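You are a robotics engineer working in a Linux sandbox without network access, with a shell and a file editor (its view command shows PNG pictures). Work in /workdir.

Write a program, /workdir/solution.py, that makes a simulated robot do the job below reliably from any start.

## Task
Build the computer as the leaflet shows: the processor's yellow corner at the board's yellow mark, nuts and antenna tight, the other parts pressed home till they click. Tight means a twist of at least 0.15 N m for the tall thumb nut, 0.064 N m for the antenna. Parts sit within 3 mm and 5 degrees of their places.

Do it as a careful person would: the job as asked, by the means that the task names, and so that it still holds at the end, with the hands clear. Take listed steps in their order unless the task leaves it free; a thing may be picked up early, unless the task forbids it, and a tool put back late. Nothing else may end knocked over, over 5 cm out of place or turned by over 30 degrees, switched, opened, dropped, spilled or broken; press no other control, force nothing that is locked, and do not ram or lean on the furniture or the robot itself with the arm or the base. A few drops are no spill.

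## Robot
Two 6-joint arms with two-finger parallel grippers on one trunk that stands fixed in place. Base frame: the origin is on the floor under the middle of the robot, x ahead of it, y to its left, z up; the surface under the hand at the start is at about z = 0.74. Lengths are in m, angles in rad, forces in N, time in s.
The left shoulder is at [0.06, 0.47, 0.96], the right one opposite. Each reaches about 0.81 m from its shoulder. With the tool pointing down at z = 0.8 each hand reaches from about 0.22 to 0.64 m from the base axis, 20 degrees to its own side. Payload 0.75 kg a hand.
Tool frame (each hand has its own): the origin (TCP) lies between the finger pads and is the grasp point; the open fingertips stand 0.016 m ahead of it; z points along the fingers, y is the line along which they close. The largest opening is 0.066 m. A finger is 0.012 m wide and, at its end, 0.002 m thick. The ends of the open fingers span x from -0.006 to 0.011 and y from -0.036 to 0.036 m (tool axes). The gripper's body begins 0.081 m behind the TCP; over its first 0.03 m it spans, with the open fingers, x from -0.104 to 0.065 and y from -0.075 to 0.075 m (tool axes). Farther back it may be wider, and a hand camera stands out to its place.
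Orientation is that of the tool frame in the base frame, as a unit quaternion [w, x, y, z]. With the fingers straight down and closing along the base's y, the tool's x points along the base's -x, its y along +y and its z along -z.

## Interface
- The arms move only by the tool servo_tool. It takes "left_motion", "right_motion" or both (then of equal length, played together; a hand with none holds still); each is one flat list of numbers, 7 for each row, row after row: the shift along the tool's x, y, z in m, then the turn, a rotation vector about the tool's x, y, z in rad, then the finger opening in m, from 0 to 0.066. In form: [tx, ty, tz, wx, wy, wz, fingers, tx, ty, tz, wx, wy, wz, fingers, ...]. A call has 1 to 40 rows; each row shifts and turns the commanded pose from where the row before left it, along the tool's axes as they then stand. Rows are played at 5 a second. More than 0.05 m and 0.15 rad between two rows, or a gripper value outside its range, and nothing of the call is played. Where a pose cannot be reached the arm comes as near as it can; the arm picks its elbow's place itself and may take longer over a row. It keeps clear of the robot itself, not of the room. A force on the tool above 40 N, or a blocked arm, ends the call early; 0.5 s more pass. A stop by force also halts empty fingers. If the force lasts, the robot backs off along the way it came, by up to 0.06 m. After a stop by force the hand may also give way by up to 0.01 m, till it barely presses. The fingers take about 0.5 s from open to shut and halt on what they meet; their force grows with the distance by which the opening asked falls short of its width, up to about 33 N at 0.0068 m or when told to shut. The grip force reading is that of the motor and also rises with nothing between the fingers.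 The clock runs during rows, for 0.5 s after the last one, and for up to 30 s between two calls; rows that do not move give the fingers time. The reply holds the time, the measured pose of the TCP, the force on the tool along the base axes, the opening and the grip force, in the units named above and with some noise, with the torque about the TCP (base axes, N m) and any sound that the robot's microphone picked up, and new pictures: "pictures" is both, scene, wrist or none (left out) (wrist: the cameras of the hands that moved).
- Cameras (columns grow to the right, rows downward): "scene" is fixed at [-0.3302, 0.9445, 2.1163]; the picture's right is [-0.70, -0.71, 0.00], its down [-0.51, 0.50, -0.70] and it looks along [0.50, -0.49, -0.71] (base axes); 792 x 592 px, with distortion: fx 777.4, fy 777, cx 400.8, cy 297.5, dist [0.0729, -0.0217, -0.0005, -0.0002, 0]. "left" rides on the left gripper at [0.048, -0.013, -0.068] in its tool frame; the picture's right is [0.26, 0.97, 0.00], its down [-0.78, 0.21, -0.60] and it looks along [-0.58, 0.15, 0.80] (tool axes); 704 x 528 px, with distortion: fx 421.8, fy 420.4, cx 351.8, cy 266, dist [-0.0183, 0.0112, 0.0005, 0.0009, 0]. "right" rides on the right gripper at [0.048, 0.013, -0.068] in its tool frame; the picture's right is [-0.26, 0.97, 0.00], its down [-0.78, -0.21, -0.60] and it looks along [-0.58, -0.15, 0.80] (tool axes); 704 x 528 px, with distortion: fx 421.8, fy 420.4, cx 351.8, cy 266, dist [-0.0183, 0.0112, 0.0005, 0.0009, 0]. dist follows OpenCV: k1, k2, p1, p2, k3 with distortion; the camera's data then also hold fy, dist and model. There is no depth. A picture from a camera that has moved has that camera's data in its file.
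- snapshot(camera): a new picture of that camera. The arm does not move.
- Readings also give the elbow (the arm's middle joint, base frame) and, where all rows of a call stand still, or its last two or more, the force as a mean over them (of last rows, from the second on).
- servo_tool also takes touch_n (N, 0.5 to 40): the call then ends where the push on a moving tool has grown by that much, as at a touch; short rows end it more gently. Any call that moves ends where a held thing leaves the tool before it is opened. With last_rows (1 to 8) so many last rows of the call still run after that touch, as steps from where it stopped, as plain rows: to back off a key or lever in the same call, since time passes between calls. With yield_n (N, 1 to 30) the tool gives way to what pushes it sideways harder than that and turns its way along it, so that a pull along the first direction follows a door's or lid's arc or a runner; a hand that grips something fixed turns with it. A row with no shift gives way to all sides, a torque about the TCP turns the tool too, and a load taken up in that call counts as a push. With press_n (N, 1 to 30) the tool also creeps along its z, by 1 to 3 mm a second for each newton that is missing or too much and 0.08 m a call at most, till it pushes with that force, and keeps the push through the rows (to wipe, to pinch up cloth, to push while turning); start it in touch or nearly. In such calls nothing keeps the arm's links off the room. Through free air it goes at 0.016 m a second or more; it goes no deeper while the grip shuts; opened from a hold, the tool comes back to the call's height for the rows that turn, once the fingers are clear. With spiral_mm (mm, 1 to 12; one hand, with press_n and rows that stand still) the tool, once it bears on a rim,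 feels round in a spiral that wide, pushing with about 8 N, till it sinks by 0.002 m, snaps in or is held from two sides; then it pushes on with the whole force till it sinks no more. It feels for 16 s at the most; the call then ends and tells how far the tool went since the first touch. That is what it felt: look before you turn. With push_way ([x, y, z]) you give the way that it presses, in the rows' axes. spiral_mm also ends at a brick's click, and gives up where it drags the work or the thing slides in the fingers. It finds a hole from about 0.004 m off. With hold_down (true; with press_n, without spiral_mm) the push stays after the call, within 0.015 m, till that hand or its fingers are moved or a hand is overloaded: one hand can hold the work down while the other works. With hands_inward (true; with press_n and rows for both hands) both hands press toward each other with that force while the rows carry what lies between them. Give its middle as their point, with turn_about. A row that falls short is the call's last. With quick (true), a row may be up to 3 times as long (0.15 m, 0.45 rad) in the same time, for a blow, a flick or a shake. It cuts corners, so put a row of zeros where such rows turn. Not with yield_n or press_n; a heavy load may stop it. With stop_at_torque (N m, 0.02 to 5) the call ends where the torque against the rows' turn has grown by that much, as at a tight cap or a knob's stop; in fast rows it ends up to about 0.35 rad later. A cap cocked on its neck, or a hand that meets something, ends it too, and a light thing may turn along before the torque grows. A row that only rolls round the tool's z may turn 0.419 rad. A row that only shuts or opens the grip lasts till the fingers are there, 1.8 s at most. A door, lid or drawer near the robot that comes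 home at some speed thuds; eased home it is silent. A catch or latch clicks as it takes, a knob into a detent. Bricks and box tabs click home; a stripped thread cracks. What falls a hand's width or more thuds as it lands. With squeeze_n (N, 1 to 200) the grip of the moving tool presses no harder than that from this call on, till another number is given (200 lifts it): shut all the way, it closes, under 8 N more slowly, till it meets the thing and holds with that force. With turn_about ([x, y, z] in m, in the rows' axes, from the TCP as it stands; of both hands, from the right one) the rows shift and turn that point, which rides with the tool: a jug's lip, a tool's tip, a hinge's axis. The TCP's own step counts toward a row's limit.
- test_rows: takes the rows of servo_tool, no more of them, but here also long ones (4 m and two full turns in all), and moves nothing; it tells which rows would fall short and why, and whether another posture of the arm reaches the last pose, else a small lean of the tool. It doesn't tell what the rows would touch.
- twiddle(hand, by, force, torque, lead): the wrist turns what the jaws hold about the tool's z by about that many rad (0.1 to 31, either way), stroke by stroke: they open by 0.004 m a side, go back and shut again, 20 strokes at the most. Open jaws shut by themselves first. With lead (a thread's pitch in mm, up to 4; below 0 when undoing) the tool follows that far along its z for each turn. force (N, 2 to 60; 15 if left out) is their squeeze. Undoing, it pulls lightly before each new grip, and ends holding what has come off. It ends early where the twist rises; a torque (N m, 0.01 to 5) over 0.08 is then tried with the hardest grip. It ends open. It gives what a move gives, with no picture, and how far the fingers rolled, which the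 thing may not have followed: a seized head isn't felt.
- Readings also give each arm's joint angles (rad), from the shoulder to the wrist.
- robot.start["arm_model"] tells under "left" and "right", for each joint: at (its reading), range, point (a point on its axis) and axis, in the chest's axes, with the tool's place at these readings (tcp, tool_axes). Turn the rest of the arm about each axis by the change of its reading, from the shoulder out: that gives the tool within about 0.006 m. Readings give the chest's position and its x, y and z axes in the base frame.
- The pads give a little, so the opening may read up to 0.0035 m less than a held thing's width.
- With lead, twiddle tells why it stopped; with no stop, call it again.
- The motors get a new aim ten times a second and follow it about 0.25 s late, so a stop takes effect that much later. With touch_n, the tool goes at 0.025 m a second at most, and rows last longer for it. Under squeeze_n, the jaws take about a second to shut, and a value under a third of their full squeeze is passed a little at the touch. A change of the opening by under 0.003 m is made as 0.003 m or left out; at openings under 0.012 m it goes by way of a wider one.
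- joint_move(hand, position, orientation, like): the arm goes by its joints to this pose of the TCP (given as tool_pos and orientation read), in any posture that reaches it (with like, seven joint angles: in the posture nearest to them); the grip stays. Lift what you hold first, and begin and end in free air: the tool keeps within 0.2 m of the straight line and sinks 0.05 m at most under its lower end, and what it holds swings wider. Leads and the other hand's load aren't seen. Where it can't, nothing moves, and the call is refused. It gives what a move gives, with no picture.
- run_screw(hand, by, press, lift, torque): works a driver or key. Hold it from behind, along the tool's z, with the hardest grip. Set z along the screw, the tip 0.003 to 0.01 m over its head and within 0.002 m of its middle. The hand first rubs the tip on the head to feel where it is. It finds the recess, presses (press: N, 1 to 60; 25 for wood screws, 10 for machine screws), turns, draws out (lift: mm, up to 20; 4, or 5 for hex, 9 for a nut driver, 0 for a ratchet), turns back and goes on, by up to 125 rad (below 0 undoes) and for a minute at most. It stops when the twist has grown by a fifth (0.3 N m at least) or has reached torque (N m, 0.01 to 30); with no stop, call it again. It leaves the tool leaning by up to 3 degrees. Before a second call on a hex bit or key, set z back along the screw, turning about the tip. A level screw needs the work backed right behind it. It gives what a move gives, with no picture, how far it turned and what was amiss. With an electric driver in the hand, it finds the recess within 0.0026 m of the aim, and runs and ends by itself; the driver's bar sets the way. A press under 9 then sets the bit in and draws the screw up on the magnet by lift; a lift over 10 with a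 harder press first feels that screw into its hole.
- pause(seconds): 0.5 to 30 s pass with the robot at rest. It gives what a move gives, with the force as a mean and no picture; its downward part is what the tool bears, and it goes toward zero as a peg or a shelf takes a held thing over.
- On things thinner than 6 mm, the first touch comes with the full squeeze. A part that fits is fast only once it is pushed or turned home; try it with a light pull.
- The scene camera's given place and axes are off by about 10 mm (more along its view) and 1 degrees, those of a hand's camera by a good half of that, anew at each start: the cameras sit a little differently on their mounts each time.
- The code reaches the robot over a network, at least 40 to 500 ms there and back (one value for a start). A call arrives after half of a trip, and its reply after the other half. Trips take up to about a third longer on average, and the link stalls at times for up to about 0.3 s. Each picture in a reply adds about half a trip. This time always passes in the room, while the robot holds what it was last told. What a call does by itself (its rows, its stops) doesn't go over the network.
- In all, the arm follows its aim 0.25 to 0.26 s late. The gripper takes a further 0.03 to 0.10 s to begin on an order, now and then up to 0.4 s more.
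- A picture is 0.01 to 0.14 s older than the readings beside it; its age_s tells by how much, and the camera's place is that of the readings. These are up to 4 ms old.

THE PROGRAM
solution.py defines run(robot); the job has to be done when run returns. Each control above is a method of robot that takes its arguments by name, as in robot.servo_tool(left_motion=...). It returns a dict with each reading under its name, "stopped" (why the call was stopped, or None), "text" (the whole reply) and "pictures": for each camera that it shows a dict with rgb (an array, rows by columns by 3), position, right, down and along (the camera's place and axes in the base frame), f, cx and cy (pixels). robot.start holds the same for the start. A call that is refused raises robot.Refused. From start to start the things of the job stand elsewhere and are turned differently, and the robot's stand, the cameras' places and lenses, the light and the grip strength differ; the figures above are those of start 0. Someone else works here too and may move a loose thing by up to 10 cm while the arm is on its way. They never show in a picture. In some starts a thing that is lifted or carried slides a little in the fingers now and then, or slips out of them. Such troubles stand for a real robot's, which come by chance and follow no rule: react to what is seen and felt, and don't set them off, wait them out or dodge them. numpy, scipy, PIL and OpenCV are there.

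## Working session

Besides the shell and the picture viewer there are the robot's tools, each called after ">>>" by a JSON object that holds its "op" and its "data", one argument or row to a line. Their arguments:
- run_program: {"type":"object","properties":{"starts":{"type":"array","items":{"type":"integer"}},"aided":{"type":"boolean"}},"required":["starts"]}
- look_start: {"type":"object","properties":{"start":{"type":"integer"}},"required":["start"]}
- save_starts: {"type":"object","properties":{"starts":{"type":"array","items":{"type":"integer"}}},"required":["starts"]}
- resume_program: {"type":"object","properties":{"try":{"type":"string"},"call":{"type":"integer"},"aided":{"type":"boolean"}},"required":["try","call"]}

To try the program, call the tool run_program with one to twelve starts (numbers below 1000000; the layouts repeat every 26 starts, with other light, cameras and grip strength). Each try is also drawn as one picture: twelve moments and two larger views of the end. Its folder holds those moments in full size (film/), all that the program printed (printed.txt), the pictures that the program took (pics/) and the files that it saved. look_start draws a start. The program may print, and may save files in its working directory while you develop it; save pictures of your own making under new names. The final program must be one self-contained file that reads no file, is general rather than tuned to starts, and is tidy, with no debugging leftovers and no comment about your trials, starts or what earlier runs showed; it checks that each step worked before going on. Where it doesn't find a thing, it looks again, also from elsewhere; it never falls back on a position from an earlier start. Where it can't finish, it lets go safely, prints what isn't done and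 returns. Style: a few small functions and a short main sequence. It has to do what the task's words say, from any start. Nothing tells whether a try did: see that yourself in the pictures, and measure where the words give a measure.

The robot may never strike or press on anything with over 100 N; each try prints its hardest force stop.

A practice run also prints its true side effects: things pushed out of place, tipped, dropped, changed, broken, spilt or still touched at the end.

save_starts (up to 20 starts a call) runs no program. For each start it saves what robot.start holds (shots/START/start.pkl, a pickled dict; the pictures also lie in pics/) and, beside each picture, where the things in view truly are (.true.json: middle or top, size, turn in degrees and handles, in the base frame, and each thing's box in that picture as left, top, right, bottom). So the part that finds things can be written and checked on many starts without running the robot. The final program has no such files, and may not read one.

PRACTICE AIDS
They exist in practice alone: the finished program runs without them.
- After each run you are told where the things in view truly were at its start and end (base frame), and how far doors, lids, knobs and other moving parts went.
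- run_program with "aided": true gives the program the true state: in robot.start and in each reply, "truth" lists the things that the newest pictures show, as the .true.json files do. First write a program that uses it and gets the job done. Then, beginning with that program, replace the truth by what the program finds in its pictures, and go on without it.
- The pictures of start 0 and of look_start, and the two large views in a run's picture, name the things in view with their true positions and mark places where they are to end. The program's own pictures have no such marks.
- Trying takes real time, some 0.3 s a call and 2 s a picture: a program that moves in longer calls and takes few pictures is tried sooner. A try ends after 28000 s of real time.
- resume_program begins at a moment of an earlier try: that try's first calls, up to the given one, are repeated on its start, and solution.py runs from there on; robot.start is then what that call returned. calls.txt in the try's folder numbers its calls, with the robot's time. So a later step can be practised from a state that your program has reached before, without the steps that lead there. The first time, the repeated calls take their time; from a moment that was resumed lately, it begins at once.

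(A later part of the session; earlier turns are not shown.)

```bash
cd /workdir && cat src/f_arms.py src/g_moves.py
```

```text
# ---------------------------------------------------------------- the arms

UPPER, FORE, PALM = np.array([0.05955, 0, 0.3]), 0.3, 0.1997
LIMITS = np.array([[-2.9, -1.7, 0.52, -2.9, 0.25, -2.98], [2.9, 1.2, 2.9, 2.9, 2.14, 2.98]])
LAG = np.array([[-0.7, -26, -1.5, -1, -0.5, 0], [0.7, 5, 1.5, 1, 0.5, 0]]) * 1e-3
STIFFNESS = np.array([280, 220, 450, 23, 107, 15])
OPEN = 0.066


def links(shoulder, q):
    """The tool's pose, and a point and the axis of each joint."""
    R, p, points, axes = np.eye(3), shoulder, [], []
    for axis, angle, reach in zip((Z, Y, Y, X, Y, X), q - (0, 0, np.pi / 2, 0, 0, 0), (0 * X, UPPER, FORE * X, 0 * X, 0 * X, PALM * X)):
        points.append(p)
        axes.append(R @ axis)
        R = R @ rot(axis * angle)
        p = p + R @ reach
    return pose(R @ rot(Y * np.pi / 2), p), np.array(points), np.array(axes)


def joints(shoulder, T):
    """The joint angles for a pose of the tool; those of the stretched arm where it is too far."""
    w, upper = T[:3, 3] - PALM * T[:3, 2] - shoulder, norm(UPPER)
    bend = np.arccos(np.clip((w @ w - upper ** 2 - FORE ** 2) / (2 * upper * FORE), -1, 1))
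    lean = np.arctan2(norm(w[:2]), w[2]) - np.arctan2(FORE * np.sin(bend), upper + FORE * np.cos(bend))
    waist, crook = np.arctan2(w[1], w[0]), np.arctan2(UPPER[0], UPPER[2])
    M = (rot(Z * waist) @ rot(Y * (lean + bend - np.pi / 2))).T @ T[:3, :3] @ rot(-Y * np.pi / 2)
    return np.array([waist, lean - crook, bend + crook, np.arctan2(M[1, 0], -M[2, 0]), np.arccos(np.clip(M[0, 0], -1, 1)),
                     np.arctan2(M[0, 1], M[0, 2])])


def pointing(heading, tilt=0.0):
    """A tool that points down, leaning by `tilt` toward `heading`, with its camera on the side away from there."""
    return turn(Z, heading) @ turn(Y, np.pi - tilt)


def camera_pose(picture):
    axes = np.array([picture["right"], picture["down"], picture["along"]]).T
    return pose(Rotation.from_matrix(axes).as_matrix(), picture["position"])


class Arm(Body):
    """`q` are the joint readings, `errors` what they are off by, and `lag` how far the command is ahead of them."""

    def __init__(self, world, side):
        self.stand = Body(world, side)
        self.stand.put(None, np.eye(4), spread(1.5, 0.02))
        super().__init__(world, side, hand(OPEN))
        start, self.sign = world.robot.start, 1 if side == "left" else -1
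        self.shoulder = np.add(start["chest position"], start["arm_model"][side]["point"][1])
        self.errors, self.lag, self.q, self.gap, self.grip = np.zeros(6), LAG.mean(0), None, OPEN, OPEN
        self.put(self.stand, np.eye(4), np.diag([1, 1, 1, 3.5, 2.5, 3.5]) * DEG)
        self.read(start)
        self.camera = Body(world, side)
        self.camera.put(self, inv(self.pose()) @ camera_pose(start["pictures"][side]), spread(4, 0.5))

    def read(self, reply):
        q = np.array(reply[self.name + "_joint angles"])[[0, 1, 3, 4, 5, 6]] * np.where([1, 0, 0, 1, 0, 1], -self.sign, 1)
        T = links(self.shoulder, q)[0]
        q = q + np.linalg.pinv(self.rates(q)[:3]) @ apply(inv(T), reply[self.name + "_tool_pos"])
        if self.q is not None:
            self.loosen(np.eye(6) * 0.05 * DEG * np.sqrt(np.abs(q - self.q).max()))
        self.q, self.force = q, np.array(reply[self.name + "_ft_force"])
        if abs(reply[self.name + "_finger_gap"] - self.gap) > 0.15 * MM:
            self.gap = reply[self.name + "_finger_gap"]
            self.shape = Shape(hand(self.gap))

    def rates(self, q):
        """The tool's twist, in its own axes, for a turn of each joint."""
        T, points, axes = links(self.shoulder, q)
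        return np.c_[np.cross(axes, T[:3, 3] - points) @ T[:3, :3], axes @ T[:3, :3]].T

    def pose(self, q=None):
        return self.stand.local @ links(self.shoulder, (self.q if q is None else q) + self.errors)[0]

    def jacobian(self):
        J = adjoint(inv(self.pose()) @ self.stand.local) @ self.stand.jacobian()
        J[:, self.slots] = self.rates(self.q + self.errors)
        return J

    def correct(self, change):
        self.errors = self.errors + change

    def angles(self, T):
        return joints(self.shoulder, inv(self.stand.local) @ T) - self.errors

    def reaches(self, T, spare=0.0):
        q = self.angles(T)
        return bool(np.all((q > LIMITS[0] + spare) & (q < LIMITS[1] - spare)))

    def play(self, path=(), rest=0, wiggle=0.0, touching=False, **options):
        """Commands the joint angles of a path one after another, then stands still for `rest` rows.

        The robot leaves out tiny changes of its aim; a wiggle of the wrist makes it take them up.
        """
        aims, q = [self.q + self.lag, *path], self.q
        if wiggle:
            aims += [aims[-1] + np.eye(6)[5] * wiggle, aims[-1]]
        poses = [links(self.shoulder, aim)[0] for aim in aims]
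        steps = [twist_of(inv(a) @ b) for a, b in zip(poses, poses[1:])] + [np.zeros(6)] * rest
        for aim in aims:
            q = np.clip(q, aim - LAG[1], aim - LAG[0])
        for first in range(0, len(steps), 40):
            rows = [float(v) for step in steps[first:first + 40] for v in (*step, self.grip)]
            reply = self.world.call("servo_tool", **{self.name + "_motion": rows}, **options)
            if reply["stopped"]:
                self.lag = np.zeros(6)
                return reply
        self.lag = aims[-1] - (self.q if touching or not len(path) else q)
        return reply

    def rows_to(self, stops, pace=0.04, load=0.0):
        """The commands that lead through stops (joint angles), each joint ahead by what its friction and load cost."""
        path, q, aim = [], self.q, self.q + self.lag
        for stop in stops:
            goal = stop + load + np.where(np.abs(stop - q) < 0.001, np.clip(aim - q, *LAG), np.where(stop > q, LAG[1], LAG[0]))
            poses = [links(self.shoulder, aim + (goal - aim) * k / 8)[0] for k in range(9)]
            longest = max(np.max(norm(twist_of(inv(a) @ b).reshape(2, 3), axis=1) / (pace, 0.135)) for a, b in zip(poses, poses[1:]))
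            path += list(np.linspace(aim, goal, int(8 * longest) + 2)[1:])
            q, aim = stop, goal
        return path

    def line(self, target, spacing):
        T = self.pose()
        step = twist_of(inv(T) @ target)
        count = int(norm(step[:3]) / spacing) + 1
        return [self.angles(moved(T, step * k / count)) for k in range(1, count + 1)]

    def glide(self, target, pace=0.012):
        """Moves the tool along a straight line."""
        if self.play(self.rows_to(self.line(target, pace), 1.5 * pace))["stopped"]:
            raise Failed("something has stopped the " + self.name + " hand")

    def bear(self, target, force=0.0, point=(0, 0, 0), pace=3 * MM, **options):
        """Heads for a pose against whatever is in the way, pushing down on `point` (tool axes) with a further force."""
        push = -force * self.pose()[2, :3]
        load = self.rates(self.q).T @ np.r_[push, np.cross(point, push)] / STIFFNESS
        self.loosen(np.eye(6) * 0.03 * DEG)
        return self.play(self.rows_to([self.angles(target)], pace, load), rest=3, touching=True, **options)

    def steer(self, target, point=(0, 0, 0), within=0.5 * MM, slack=1.5 * MM, tries=4):
        """Brings `point` (tool axes) to its place at the target pose, level `within` and in height within `slack`."""
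        for _ in range(tries):
            T = self.pose()
            there = apply(T, point)
            weigh = np.diag(1 / np.r_[within, within, slack, [0.8 * DEG, 0.8 * DEG, 0.6 * DEG]])
            error = weigh @ np.r_[apply(target, point) - there, rotvec(target @ inv(T))]
            DEBUG_STEER(self, error / np.diag(weigh))
            if norm(error) < 1.2:
                return True
            J = weigh @ adjoint(shift(*-there) @ T) @ self.rates(self.q + self.errors)
            change = np.linalg.lstsq(J * (1, 0, 1, 1, 1, 1), error, rcond=1e-6)[0]
            if norm(J @ change - error) > 0.7:
                change = np.linalg.lstsq(J, error, rcond=1e-6)[0]
            self.play(self.rows_to([self.q + change * (0.6 if norm(error) < 3 else 0.9)]), wiggle=0.04)
        return False

    def roll(self, angle, step=0.4, **options):
        """Turns the last joint alone to that angle."""
        aim = self.q + self.lag
        return self.play(np.linspace(aim, np.r_[aim[:5], angle], int(abs(angle - aim[5]) / step) + 2)[1:], **options)

    def fingers(self, gap, **options):
        self.grip = float(np.clip(gap, 0, OPEN))
        return self.play(rest=3, **options)


# ---------------------------------------------------------------- getting about

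def outline(shape, spacing=9 * MM):
    """Points along a shape's edges, no two of them in the same small cell."""
    count = np.int32(norm(shape.edges[:, 1] - shape.edges[:, 0], axis=1) / spacing) + 2
    points = np.concatenate([np.linspace(a, b, n) for (a, b), n in zip(shape.edges, count)])
    return points[np.unique(np.round(points / (spacing / 2)), axis=0, return_index=True)[1]]


def bulk(arm, q, count=14):
    """Points on the line from the elbow by the wrist to the hand."""
    T, points, _ = links(arm.shoulder, q + arm.errors)
    return np.r_[np.linspace(points[2], points[4], count), np.linspace(points[4], apply(T, (0, 0, -0.1)), 4)]


class Clearance:
    """Tells how much room an arm's hand, and what it holds, would have at other joint angles."""

    def __init__(self, arm, without=(), gap=None):
        self.arm, self.other = arm, arm.world.other(arm)
        self.shape = arm.whole() if gap is None else Shape(hand(gap))
        self.points = outline(self.shape)
        self.scene = arm.world.scene([*arm.family(), *without])

    def __call__(self, q):
        T = self.arm.pose(q)
        points = apply(T, self.points)
        apart = norm(bulk(self.arm, q)[:, None] - bulk(self.other, self.other.q), axis=2).min() - 0.11
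        least = min(points[:, 2].min() - TABLE_Z, apart, 0.04)
        for shape, place in self.scene:
            mine = apply(inv(place), points)
            near = np.all((mine > shape.low - least) & (mine < shape.high + least), 1) if least > 0 else ()
            if np.any(near):
                least = min(least, shape.distance(mine[near]).min(), self.shape.distance(apply(inv(T) @ place, shape.corners)).min())
        return least


def raised(arm, q, height):
    """Joint angles with the tool at least that high, drawn toward the shoulder as far as that needs."""
    T = arm.pose(q)
    T[2, 3] = max(T[2, 3], height)
    for _ in range(40):
        if arm.angles(T)[2] > min(q[2] - 0.01, 0.75):
            break
        T[:2, 3] -= 0.01 * (T[:2, 3] - PALM * T[:2, 2] - arm.shoulder[:2])
    return arm.angles(T)


def route(arm, goal, margin=0.033):
    """The stops of the lowest way to the joint angles `goal` that leaves room."""
    room, start = Clearance(arm), arm.q
    ends, routes = (room(start), room(goal)), []
    for height in np.r_[0, np.arange(0.86, 1.13, 0.04)]:
        stops, spare = [start, raised(arm, start, height), raised(arm, goal, height), goal], []
        for a, b in zip(stops, stops[1:]):
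            for q in np.linspace(a, b, int(np.abs(b - a).max() / 0.06) + 2)[1:]:
                away = [norm(arm.pose(q)[:3, 3] - arm.pose(end)[:3, 3]) for end in (start, goal)]
                spare.append(room(q) - min(margin, *(0.7 * e + 0.2 * d for e, d in zip(ends, away))))
        routes.append((min(spare), stops))
        if min(spare) > 0:
            break
    spare, stops = max(routes, key=lambda route: route[0])
    DEBUG_SAY(arm.name, "travel", arm.pose(goal)[:3, 3], "spare", spare, len(routes))
    return [b for a, b in zip(stops, stops[1:]) if norm(b - a) > 1e-4] or [goal]


def travel(arm, target):
    """Goes to a pose in free air, and more slowly again if the arm is stopped on the way."""
    for pace in (0.04, 0.015, 0.008):
        reply = arm.play(arm.rows_to(route(arm, arm.angles(target)), pace), rest=1)
        if not reply["stopped"] and norm((target - arm.pose())[:3, 3]) < 0.03:
            return
    raise Failed("the " + arm.name + " arm does not get through")


def park(arm):
    place = shift(0.3, 0.46 * arm.sign, 1.02) @ pointing(0)
    if norm((place - arm.pose())[:3, 3]) > 0.03:
        travel(arm, place)
        arm.fingers(OPEN)


def viewpoint(arm, point, way, distance, roll=0.0):
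    """The tool's pose that shows a point, above the fingers in the picture, from that far along the unit vector `way`."""
    ray = arm.camera.local[:3, :3] @ (0, -0.3, 1) / norm((0, -0.3, 1))
    heading, tilt = np.arctan2(-way[1], -way[0]), np.arccos(way[2])
    R = pointing(heading, tilt)[:3, :3] @ rot(Z * roll) @ rot(np.cross(ray, Z) * np.arccos(ray[2]) / norm(ray[:2]))
    return pose(R, point + way * distance - R @ arm.camera.local[:3, 3])


def direction(heading, elevation):
    return np.array([np.cos(heading) * np.cos(elevation), np.sin(heading) * np.cos(elevation), np.sin(elevation)])


def lookouts(arm, point, distances, elevations):
    """Poses of the tool, within reach and with room round them, whose camera shows a point."""
    room, home = Clearance(arm), np.arctan2(*(arm.shoulder - point)[1::-1])
    for distance, elevation, swing, roll in itertools.product(distances, elevations, (0, 30, -30, 60, -60), (0, 80, -80)):
        T = viewpoint(arm, point, direction(home + swing * DEG, elevation * DEG), distance, roll * DEG)
        if T[0, 3] > 0.2 and arm.reaches(T, 0.12) and room(arm.angles(T)) > 0.035:
            yield T


def watch(arm, body, place, skip=0):
    """Brings an arm's camera to where it shows much of a body that will be at `place`, and of the board."""
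    desk = arm.world
    view, scene = copy.copy(desk.lenses[arm.camera]), [(body.shape, place)] + desk.scene([body, arm])

    def worth(T):
        view.T = T @ arm.camera.local
        edges = Edges(view, scene + [(arm.shape, T)], 8.0)
        return np.sqrt(abs(np.linalg.det(edges.across.T @ edges.across)))

    poses = list(lookouts(arm, place[:3, 3] + Z * 0.01, (0.2, 0.28), (30, 48)))
    DEBUG_SAY("watch", len(poses))
    if poses:
        travel(arm, sorted(poses, key=worth, reverse=True)[skip % len(poses)])
```

```bash
cd /workdir && cat src/h_desk.py src/i_finding.py
```

```text
# ---------------------------------------------------------------- the desk and what is on it

class Failed(Exception):
    pass


class Hopeless(Exception):
    pass


class Lost(Failed):
    """A thing is not where it was thought to be."""

    def __init__(self, thing):
        super().__init__("I have lost the " + thing.name)
        self.thing = thing


class Thing(Body):
    """Something on the table that `arm` deals with, gripped `height` mm over its foot; it looks the same `turns` ways round."""

    def __init__(self, desk, name, solids, arm, turns=2, height=5):
        super().__init__(desk, name, solids)
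        self.arm, self.turns, self.home = arm, turns, None
        self.height = height * MM
        self.section = np.concatenate([s.corners for s in solids if s.corners[:, 2].max() > self.height])
        self.width = np.ptp(self.section, axis=0)[:2].min()

    def root(self):
        """The rack or board that it stands in, or else itself."""
        return self.parent if isinstance(self.parent, Thing) else self

    def doubts(self):
        if self.parent is self.arm:
            slight, slid = spread(np.array([4, 2, 4]), np.array([4, 7, 4])) / 10, spread(np.array([4, 0.5, 5]), np.array([1.5, 9, 1.5]))
            return [adjoint(inv(self.local)) @ doubt for doubt in (slight, slid)]
        return [planar(0.4, 0.2), planar(10, 5)] if self.parent is self.world.top else [spread(0.4, 0.7), spread(2.5, 4)]


class Part(Thing):
    """It goes to `seat` on the board, `depth` mm into it, where it clicks, lies loose or is screwed on with `twist`."""

    def __init__(self, desk, name, solids, arm, seat, depth, height, turns=2, rack=None, rest=(0, 0, 0), twist=0.0, clicks=True):
        super().__init__(desk, name, solids, arm, turns, height)
        self.seat, self.depth = shift(*np.multiply(seat[:3], MM)) @ turn(Z, seat[3] * DEG), depth * MM
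        self.twist, self.clicks, self.done = twist, clicks and not twist, False
        self.origin, self.mounts = None, 0
        if rack:
            self.put(rack, shift(*np.multiply(rest[:3], MM)) @ turn(Z, rest[3] * DEG), spread(0.3, 0.4))


def kit(desk):
    """The racks, and the parts in the order of the leaflet."""
    left, right = desk.arms
    racks = chip_rack, sticks, drives, plugs, cards = [
        Thing(desk, "processor stand", pedestal(), left, 1, 2), Thing(desk, "memory rack", memory_rack(), left, 1),
        Thing(desk, "drive rack", drive_rack(), right), Thing(desk, "holder", holder(), right, 1), Thing(desk, "card rack", card_rack(), right, 1)]
    parts = [Part(desk, "processor", processor(), left, (0, 0, 22.8, 0), 3, 2.9, 1, chip_rack, (0, 0, 16, 0), clicks=False),
             Part(desk, "cooler", cooler(), left, (0, 0, 29, 0), 14, 14, clicks=False),
             *[Part(desk, "thumb nut", nut(), left, (x, 0, 33, 0), 10, 27, 0, twist=0.15) for x in (STUD, -STUD)],
             Part(desk, "fan", fan(), left, (0, 0, 57, 0), 1, 4, 4)]
    for name, colour, slot_y, rack_y in (("white", WHITE, -58, -19), ("white", WHITE, 58, 57), ("red", RED, -81, -57), ("red", RED, 81, 19)):
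        parts.append(Part(desk, name + " memory stick", memory(colour), left, (-2, slot_y, PCB, 0), 7, 21, 2, sticks, (0, rack_y, 5, 0)))
    parts += [Part(desk, "drive", drive(), right, (19.9, -151.4 + 15.5 * s, 10.6, 0), 22.3, 78, 2, drives, (0, 24 * s, 4, 0)) for s in (1, -1)]
    parts += [Part(desk, "flash stick", flash(), right, (-80.1, -155, 11, 0), 12, 32, 2, plugs, (0, 30, 4, 0)),
              Part(desk, "heat sink", heat_sink(), right, (-122, -96.1, PCB, 0), 2.6, 5),
              Part(desk, "antenna", antenna(), right, (-140.1, -155, 21, 0), 7, 40, 0, plugs, (0, -30, 15, 0), twist=0.064),
              Part(desk, "graphics card", graphics_card(), right, (-90, 20, PCB, 0), 7, 52, 1, cards, (26, 0, 5, 0)),
              Part(desk, "sound card", sound_card(), right, (-150, 35, PCB, 0), 7, 32, 1, cards, (-36, 0, 5, 0))]
    return racks, parts


class Desk(World):
    def __init__(self, robot):
        super().__init__()
        self.robot, self.arms, self.gains, self.lenses, self.clicked = robot, [], {}, {}, False
        self.top = Body(self, "table")
        self.top.put(None, np.eye(4), adjoint(on_table(0.5, 0, 0)) @ spread(np.array([0, 0, 0.7]), np.array([0.05, 0.05, 0])))
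        Body(self, "robot", [box((-300, 150), 600, (600, 775), DARK, False)]).put(None, np.eye(4), spread(0, 0))
        self.arms = self.left, self.right = Arm(self, "left"), Arm(self, "right")
        self.board = Thing(self, "board", board(), self.left, 1)
        self.racks, self.parts = kit(self)
        self.chip, self.chip_stand, self.holder = self.parts[0], self.racks[0], self.racks[3]

    def other(self, arm):
        return self.right if arm is self.left else self.left

    def call(self, name, **arguments):
        reply = getattr(self.robot, name)(**arguments)
        for arm in self.arms:
            arm.read(reply)
        self.clicked |= any(line.startswith("heard") and ("snap" in line or "click" in line) for line in reply["text"].splitlines())
        DEBUG_CALL(self, name, arguments, reply)
        for part in self.held():
            if part.arm.gap < max(part.width - 0.006, 0.002):
                part.put(self.top, part.pose(), planar(8, 8))
                raise Lost(part)
        return reply

    def held(self):
        return [part for part in self.parts if part.parent is part.arm]

    def standing(self):
        return [b for b in self.bodies if b.parent is self.top and b.known()]

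    def view(self, arm, reply=None):
        """A picture of an arm's camera, in colours scaled so that the table shows its usual one."""
        camera, reply = arm.camera, reply or arm.play(rest=1, pictures="wrist")
        picture = reply["pictures"][camera.name]
        view = View(picture, camera.pose(), self.gains.get(camera, 1.0), camera)
        if camera not in self.gains:
            pixels = np.stack(np.meshgrid(*[np.arange(4, n, 8) for n in view.size]), -1).reshape(-1, 2)
            x, y, _ = view.ground(pixels, 0).T
            colours = view.rgb[pixels[:, 1], pixels[:, 0]][(x > 0.2) & (x < 0.8) & (np.abs(y) < 0.65)]
            colours = colours[colours.sum(1) > 0.7 * np.percentile(colours.sum(1), 85)]
            self.gains[camera] = np.array(TABLE) / np.median(colours, 0)
            view.rgb *= np.float32(self.gains[camera])
        self.lenses[camera] = view
        return view


# ---------------------------------------------------------------- finding things

def look(arm, *bodies):
    """Fits bodies to a new picture of the arm's camera; gives the fit of the last."""
    view = arm.world.view(arm)
    return [arm.world.fit(view, body) for body in bodies][-1]


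def apart(shape, T, other, place):
    """The gap between the footprints of two shapes; below zero where they overlap."""
    gaps = []
    for a, b, between in ((shape, other, inv(T) @ place), (other, shape, inv(place) @ T)):
        corners = apply(between, b.corners)[:, :2]
        gaps += [*(corners.min(0) - a.high[:2]), *(a.low[:2] - corners.max(0))]
    return max(gaps)


def elbow_room(thing, T):
    return min([apart(thing.shape, T, b.shape, b.pose()) for b in thing.world.standing() if b is not thing], default=1.0)


def yellow_corner(view, chip):
    """The quarter turns that bring the processor's yellow corner to where a picture shows it."""
    quarters = [turn(Z, k * np.pi / 2) for k in range(4)]
    marks = np.array([apply(inv(view.camera.pose()) @ chip.pose() @ T, np.array([-11.5, 11.5, 6]) * MM) for T in quarters])
    DEBUG_SAY("yellow", view.sample(view.pixels(marks), 1.0) @ (1, 1, -2))
    return quarters[np.argmax(view.sample(view.pixels(marks), 1.0) @ (1, 1, -2))]


def recognise(view, thing):
    """Searches a whole picture for a thing, by its colours and then by its edges."""
    desk, shape, trials = thing.world, thing.whole(), []
    view.T = view.camera.pose()
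    scene, doubt = desk.scene(), planar(30 if thing is desk.board else 8, 8)
    for score, T in spot(view, shape, np.arange(0, 360 / (thing.turns or 360), 15) * DEG, scene, 4):
        if score > 0.5 and elbow_room(thing, T) > -0.012 and Edges(view, [(shape, T)] + scene).count > 0.7 * Edges(view, [(shape, T)], margin=-300).count:
            thing.put(desk.top, T, doubt)
            trials.append((desk.measure(view, thing, spread(0, 0))[0], score, T))
    DEBUG_SAY("recognise", thing.name, [(round(a, 2), round(float(b), 2), T[:2, 3], round(yaw_of(T) / DEG)) for a, b, T in trials])
    share, score, T = max(trials, key=lambda trial: trial[0] + trial[1], default=(0, 0, None))
    thing.put(desk.top, T, doubt)
    if share < 0.55 or share + score < 1.25 or not desk.fit(view, thing, [spread(0, 0)]):
        thing.local = None
    elif thing is desk.chip_stand:
        thing.put(desk.top, thing.local @ yellow_corner(view, desk.chip), doubt)
        desk.fit(view, thing)
    thing.home = thing.local


def overviews(arm, points):
    """Takes pictures of these places on the table from high up, then again from other angles, and fits what is known."""
    for distance, elevation, skip in ((0.36, 65, 0), (0.3, 55, 3), (0.3, 75, 5)):
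        for x, y in points:
            poses = list(lookouts(arm, np.array([x, y, TABLE_Z]), [distance, distance - 0.04], [elevation, elevation - 12]))
            if poses:
                travel(arm, poses[skip % len(poses)])
                view = arm.world.view(arm)
                for thing in arm.world.standing():
                    arm.world.fit(view, thing, [planar(0.4, 0.2)], 0.55)
                yield view


def find(arm, things, points):
    for thing in things:
        thing.local = None
    for view in overviews(arm, points):
        for thing in things:
            if not thing.known():
                recognise(view, thing)
        if all(thing.known() for thing in things):
            return
    raise Hopeless("I cannot find the " + ", ".join(thing.name for thing in things if not thing.known()))


def find_again(thing):
    """Searches round a thing's last place. Where someone has moved it, its home has moved along."""
    desk, last, home = thing.world, thing.pose(), thing.home
    arm, (x, y) = desk.other(thing.arm) if len(thing.arm.family()) > 1 else thing.arm, last[:2, 3]
    find(arm, [thing], [(x, y), (x - 0.08, y + 0.05), (x + 0.06, y - 0.05)])
    if not isinstance(thing, Part):
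        thing.home = thing.local @ inv(last) @ home


def survey(desk):
    """Learns how the cameras sit from the fingers, what the joints are off by from the board, and where everything stands."""
    for arm in desk.arms:
        desk.fit(desk.view(arm, desk.robot.start), arm)
        park(arm)
        arm.fingers(0.025)
        look(arm, arm)
        arm.fingers(OPEN)
    find(desk.left, [desk.board], [(0.55, 0.08), (0.45, 0.0), (0.65, 0.1)])
    for arm in desk.arms:
        list(itertools.islice(overviews(arm, [apply(desk.board.pose(), (-0.06, -0.03, 0))[:2]]), 3))
        things = [t for t in desk.racks + desk.parts if t.arm is arm and t.root() is t]
        points = [(0.45, 0.3), (0.68, 0.3), (0.58, 0.48), (0.35, 0.15)]
        find(arm, sorted(things, key=lambda thing: -thing.width), [(x, y * arm.sign) for x, y in points])
        park(arm)
```

```bash
cd /workdir && cat src/j_taking.py
```

```text
# ---------------------------------------------------------------- taking and moving things

TIP = np.array([3.6, 0, 17.6]) * MM
BENDS = {"graphics card": 0.33, "cooler": 0.1}


def pinch(point, heading, lean):
    """The tool's pose with the lowest corner of its fingertips at a point."""
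    return shift(*point) @ shift(z=5 * MM * abs(np.sin(lean))) @ pointing(heading, lean) @ shift(*-TIP)


def up(T, height):
    return shift(z=height) @ T


def hang(part, parent, doubt):
    part.put(parent, inv(parent.pose()) @ part.pose(), doubt)


def grips(thing, at_end=False):
    """The poses of the tool, in a thing's frame, that hold it across its narrow way, with their lean."""
    for heading in np.arange(0, 360, 90 if thing.turns else 30) * DEG:
        along, across, _ = (thing.section @ rot(Z * heading)).T
        if np.ptp(across) < thing.width + MM:
            point = rot(Z * heading) @ ((along.min() + 7 * MM) * at_end, (across.min() + across.max()) / 2, thing.height)
            for lean in np.arange(-35, 66, 5) * DEG:
                yield pinch(point, heading, lean) @ shift(TIP[0] * (not thing.turns)), lean


def seats(part):
    count = part.turns or 12
    return [part.seat @ turn(Z, 2 * np.pi * k / count) for k in range(count)]


def strain(arm, T, lift, bend=0.0):
    """Grows as the arm nears the ends of its joints at a pose or over it; infinite beyond them. `bend` is kept spare in the elbow."""
    q = np.array([arm.angles(T), arm.angles(up(T, lift))])
    spare = np.minimum(q - LIMITS[0] - bend * np.eye(6)[2], LIMITS[1] - q).min(0)
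    return np.sum(np.maximum(0, 1 - spare / 0.6) ** 2) + 0.05 * abs(q[0, 5]) if spare.min() > 0 else np.inf


def plan(part):
    """The best grip and seat with which the arm has reach and room at both ends, or None."""
    arm, board, options = part.arm, part.world.board, []
    for grip, lean in grips(part):
        cost = strain(arm, part.pose() @ grip, 0.05, BENDS.get(part.name, 0)) + lean ** 2
        options += [(cost + strain(arm, board.pose() @ seat @ grip, 0.05), grip, seat) for seat in seats(part) if cost < np.inf]
    room = options and Clearance(arm, [part], min(OPEN, part.width + 0.012))
    for cost, grip, seat in sorted(options, key=lambda option: option[0]):
        if cost < np.inf and min(room(arm.angles(T @ grip)) for T in (part.pose(), board.pose() @ seat)) > -2 * MM:
            return grip, seat


def reach_for(thing, grip, opening):
    """Brings the open fingers round a thing, to the pose `grip` in its frame, looking on the way."""
    arm, root = thing.arm, thing.root()
    tip = apply(thing.pose() @ grip, TIP)[2]
    rise = apply(thing.pose(), thing.shape.high)[2] - tip
    arm.grip = OPEN
    travel(arm, up(thing.pose() @ grip, apply(root.pose(), root.whole().high)[2] - tip + 0.03))
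    if not look(arm, root):
        raise Lost(root)
    arm.grip = min(OPEN, opening)
    arm.glide(up(thing.pose() @ grip, rise + 0.008))
    view = arm.world.view(arm)
    if not arm.world.fit(view, root):
        raise Lost(root)
    if thing is not root:
        arm.world.fit(view, thing, [spread(0.5, 1.0)], 0.5)
    arm.steer(up(thing.pose() @ grip, rise + 0.006), TIP, 1.0 * MM, 3 * MM)
    arm.glide(up(thing.pose() @ grip, 1 * MM), 0.006)
    arm.steer(thing.pose() @ grip, TIP, 0.8 * MM, 0.7 * MM)
    DEBUG_SAY("at grip", show(inv(thing.pose() @ grip) @ arm.pose()))


def shut_on(thing, width, slack=1.2 * MM):
    thing.arm.fingers(0)
    thing.arm.play(rest=2)
    st("shut", thing.arm)
    if not -0.0045 < thing.arm.gap - width < slack or thing.arm.gap < 0.002:
        raise Failed("the fingers have missed the " + thing.name)


def pick(part, grip):
    """Takes a part and lifts it. The processor goes by its lid: the fingertips first settle on the ledge round it."""
    arm, by_lid = part.arm, part is part.world.chip
    reach_for(part, up(grip, 2 * MM * by_lid), part.width + 0.018)
    if by_lid:
        arm.fingers(part.width + 2.5 * MM)
        st("narrow", arm)
        arm.bear(part.pose() @ grip, 1.5, TIP)
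        DEBUG_SAY("on ledge", show(inv(part.pose() @ grip) @ arm.pose()))
    shut_on(part, part.width)
    held = moved(grip, twist_of(inv(part.pose() @ grip) @ arm.pose()) * (1, 0, not by_lid, 0, 1, 0))
    part.put(arm, inv(held), adjoint(held) @ spread(np.array([1.0, 0.5, 1.0]), np.array([1, 1.5, 1])))
    arm.glide(up(arm.pose(), 0.04), 0.005)


def drag(thing, hold, goal):
    """Takes a thing along over the table, the tool at `hold` in its frame; the command runs ahead till it follows."""
    arm, target = thing.arm, goal @ hold
    way = (target - arm.pose())[:3, 3]
    for _ in range(25):
        step = twist_of(inv(arm.pose()) @ target)
        if (target - arm.pose())[:3, 3] @ way < 0.006 * norm(way) and abs(yaw_of(target @ inv(arm.pose()))) < 4 * DEG:
            break
        step[:3] /= max(1, norm(step[:3]) / 0.025)
        step[3:] /= max(1, norm(step[3:]) / 0.15)
        ahead = moved(arm.pose(), step)
        ahead[2, 3] = target[2, 3]
        aim = arm.q + arm.lag
        arm.play(np.linspace(aim, aim + arm.angles(ahead) - arm.q, 6)[1:], rest=1, touching=True)
        st("drag", arm)
    arm.bear(arm.pose())
    there = arm.pose() @ inv(hold)
    thing.put(thing.world.top, on_table(*there[:2, 3], yaw_of(there)), planar(4, 3))


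def slide(thing, handle, goal, grip, width, skew=0.0):
    """Draws a thing to a goal by a handle; fingers that come `skew` to the handle turn it as they shut."""
    arm, point = thing.arm, apply(grip, TIP)
    reach_for(handle, shift(*point) @ turn(Z, skew) @ shift(*-point) @ grip, width + 0.018 + 0.04 * abs(skew))
    shut_on(handle, width, 6 * MM)
    drag(thing, inv(thing.pose()) @ handle.pose() @ grip, goal)
    arm.fingers(width + 0.014)
    arm.glide(up(arm.pose(), thing.whole().high[2] - point[2] + 0.02))
    if not look(arm, thing):
        raise Lost(thing)
    DEBUG_SAY("slid", thing.name, show(inv(goal) @ thing.pose()), "from home", show(inv(thing.home) @ thing.pose()))


def move(thing, goal):
    """Slides a light thing to a goal, by the best hold on it or on the nearest card in it."""
    arm, options = thing.arm, []
    handle = thing if thing.width < OPEN else thing.family()[-1]
    for (grip, lean), cost in [(grip, 0.3 * at_end) for at_end in (0, 1) for grip in grips(handle, at_end)]:
        point = apply(grip, TIP)
        cost += lean ** 2 + strain(arm, goal @ inv(thing.pose()) @ handle.pose() @ grip, 0.05)
        for skew in np.array([0, 10, -10, 16, -16, 25, -25]) * DEG if cost < np.inf else ():
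            T = handle.pose() @ shift(*point) @ turn(Z, skew) @ shift(*-point) @ grip
            options.append((cost + strain(arm, T, 0.05) + 6 * skew ** 2, T, grip, skew))
    for cost, T, grip, skew in sorted(options, key=lambda option: option[0]):
        if cost < np.inf and Clearance(arm, gap=min(OPEN, handle.width + 0.018 + 0.04 * abs(skew)))(arm.angles(T)) > 1.5 * MM:
            DEBUG_SAY("move", thing.name, cost, show(grip @ turn(Y, np.pi)), skew / DEG, show(inv(thing.home) @ goal))
            return slide(thing, handle, goal, grip, handle.width, skew)
    raise Failed("I cannot get hold of the " + thing.name)


def astray(thing, T):
    """How far a pose is from a thing's home; 1 is as far as it may be left."""
    return np.hypot(norm((T - thing.home)[:2, 3]) / 0.04, wrap(yaw_of(T) - yaw_of(thing.home)) / (25 * DEG))


def places(thing, xs, ys, angles):
    """Poses round a thing's home that it can slide to without meeting others, the nearest first."""
    start = thing.pose()
    least = min(0.008, elbow_room(thing, start) - 0.002)
    goals = [shift(x, y) @ thing.home @ turn(Z, angle * DEG) for x, y, angle in itertools.product(xs, ys, angles)]
    for goal in sorted(goals, key=lambda T: astray(thing, T)):
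        if all(elbow_room(thing, moved(start, twist_of(inv(start) @ goal) * k / 6)) > least for k in range(1, 7)):
            yield goal


def bring_near(part):
    """Slides a part, or its rack, to where the arm can take it; with its last part a rack goes back as far as it can."""
    root = part.root()

    def within_reach(T, spare):
        here, found = root.local, True
        for slack in (-5 * DEG, 5 * DEG):
            root.local = shift(spare) @ T @ turn(Z, slack)
            found = found and plan(part)
        root.local = here
        return found

    if root is part.world.board or plan(part) and not (root.family()[1:] == [part] and root is not part.world.holder and astray(root, root.pose()) > 1):
        return
    for spare in (0.035, 0.012) if root is part else [0.012]:
        for goal in places(root, np.arange(0, -0.13, -0.02), (0, 0.03 * part.arm.sign), range(-60, 61, 6)):
            if within_reach(goal, spare):
                return move(root, goal)


def draw_board(desk):
    """Pulls the board, by the rib of its long card slot, till the hands can point straight down at its seats."""
    board, holder = desk.board, desk.holder
    for pull in np.arange(0, 0.3, 0.01):
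        goal = shift(-pull) @ board.pose()
        if all(part.arm.angles(up(goal @ part.seat, 0.085) @ pointing(0))[2] > 0.72 for part in desk.parts if part.twist or part.name == "heat sink"):
            break
    if pull < 0.015:
        return
    swept = Shape([box((board.shape.low[0] / MM - 10, (board.shape.high[0] + pull) / MM), np.array([board.shape.low[1], board.shape.high[1]]) / MM, (0, 1), TRAY)])
    if apart(swept, goal, holder.shape, holder.pose()) < 0.006:
        aside = places(holder, (0, -0.03, 0.03), np.arange(0, -0.2, -0.01), (0, 20, -20))
        move(holder, next((T for T in aside if apart(swept, goal, holder.shape, T) > 0.012 and T[0, 3] > 0.25), holder.pose()))
        park(desk.right)
    slide(board, board, goal, pinch((-0.09, -0.021, (PCB + 1.5) * MM), -np.pi / 2, 0.5), 0.009)


def put_back(desk):
    """Where the holder had to make way for the board, pushes the board home with the fingertips and slides the holder after it."""
    arm, board, holder = desk.left, desk.board, desk.holder
    if astray(holder, holder.pose()) < 1:
        return
    park(desk.right)
    touch = pinch((board.shape.low[0] - 0.003, -0.032, 1.5 * MM), 0, 0.45)
    arm.grip = OPEN
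    travel(arm, board.pose() @ shift(-0.012, 0, 0.05) @ touch)
    look(arm, board)
    arm.glide(board.pose() @ shift(-0.012, 0, 0.003) @ touch, 0.006)
    arm.steer(board.pose() @ shift(-0.008) @ touch, TIP, 2 * MM, MM)
    drag(board, touch, board.home)
    arm.glide(shift(-0.03, 0, 0.05) @ arm.pose())
    look(arm, board)
    park(arm)
    move(holder, next(places(holder, (0, -0.01, -0.02), (0, -0.01, -0.02), [0]), holder.pose()))
```

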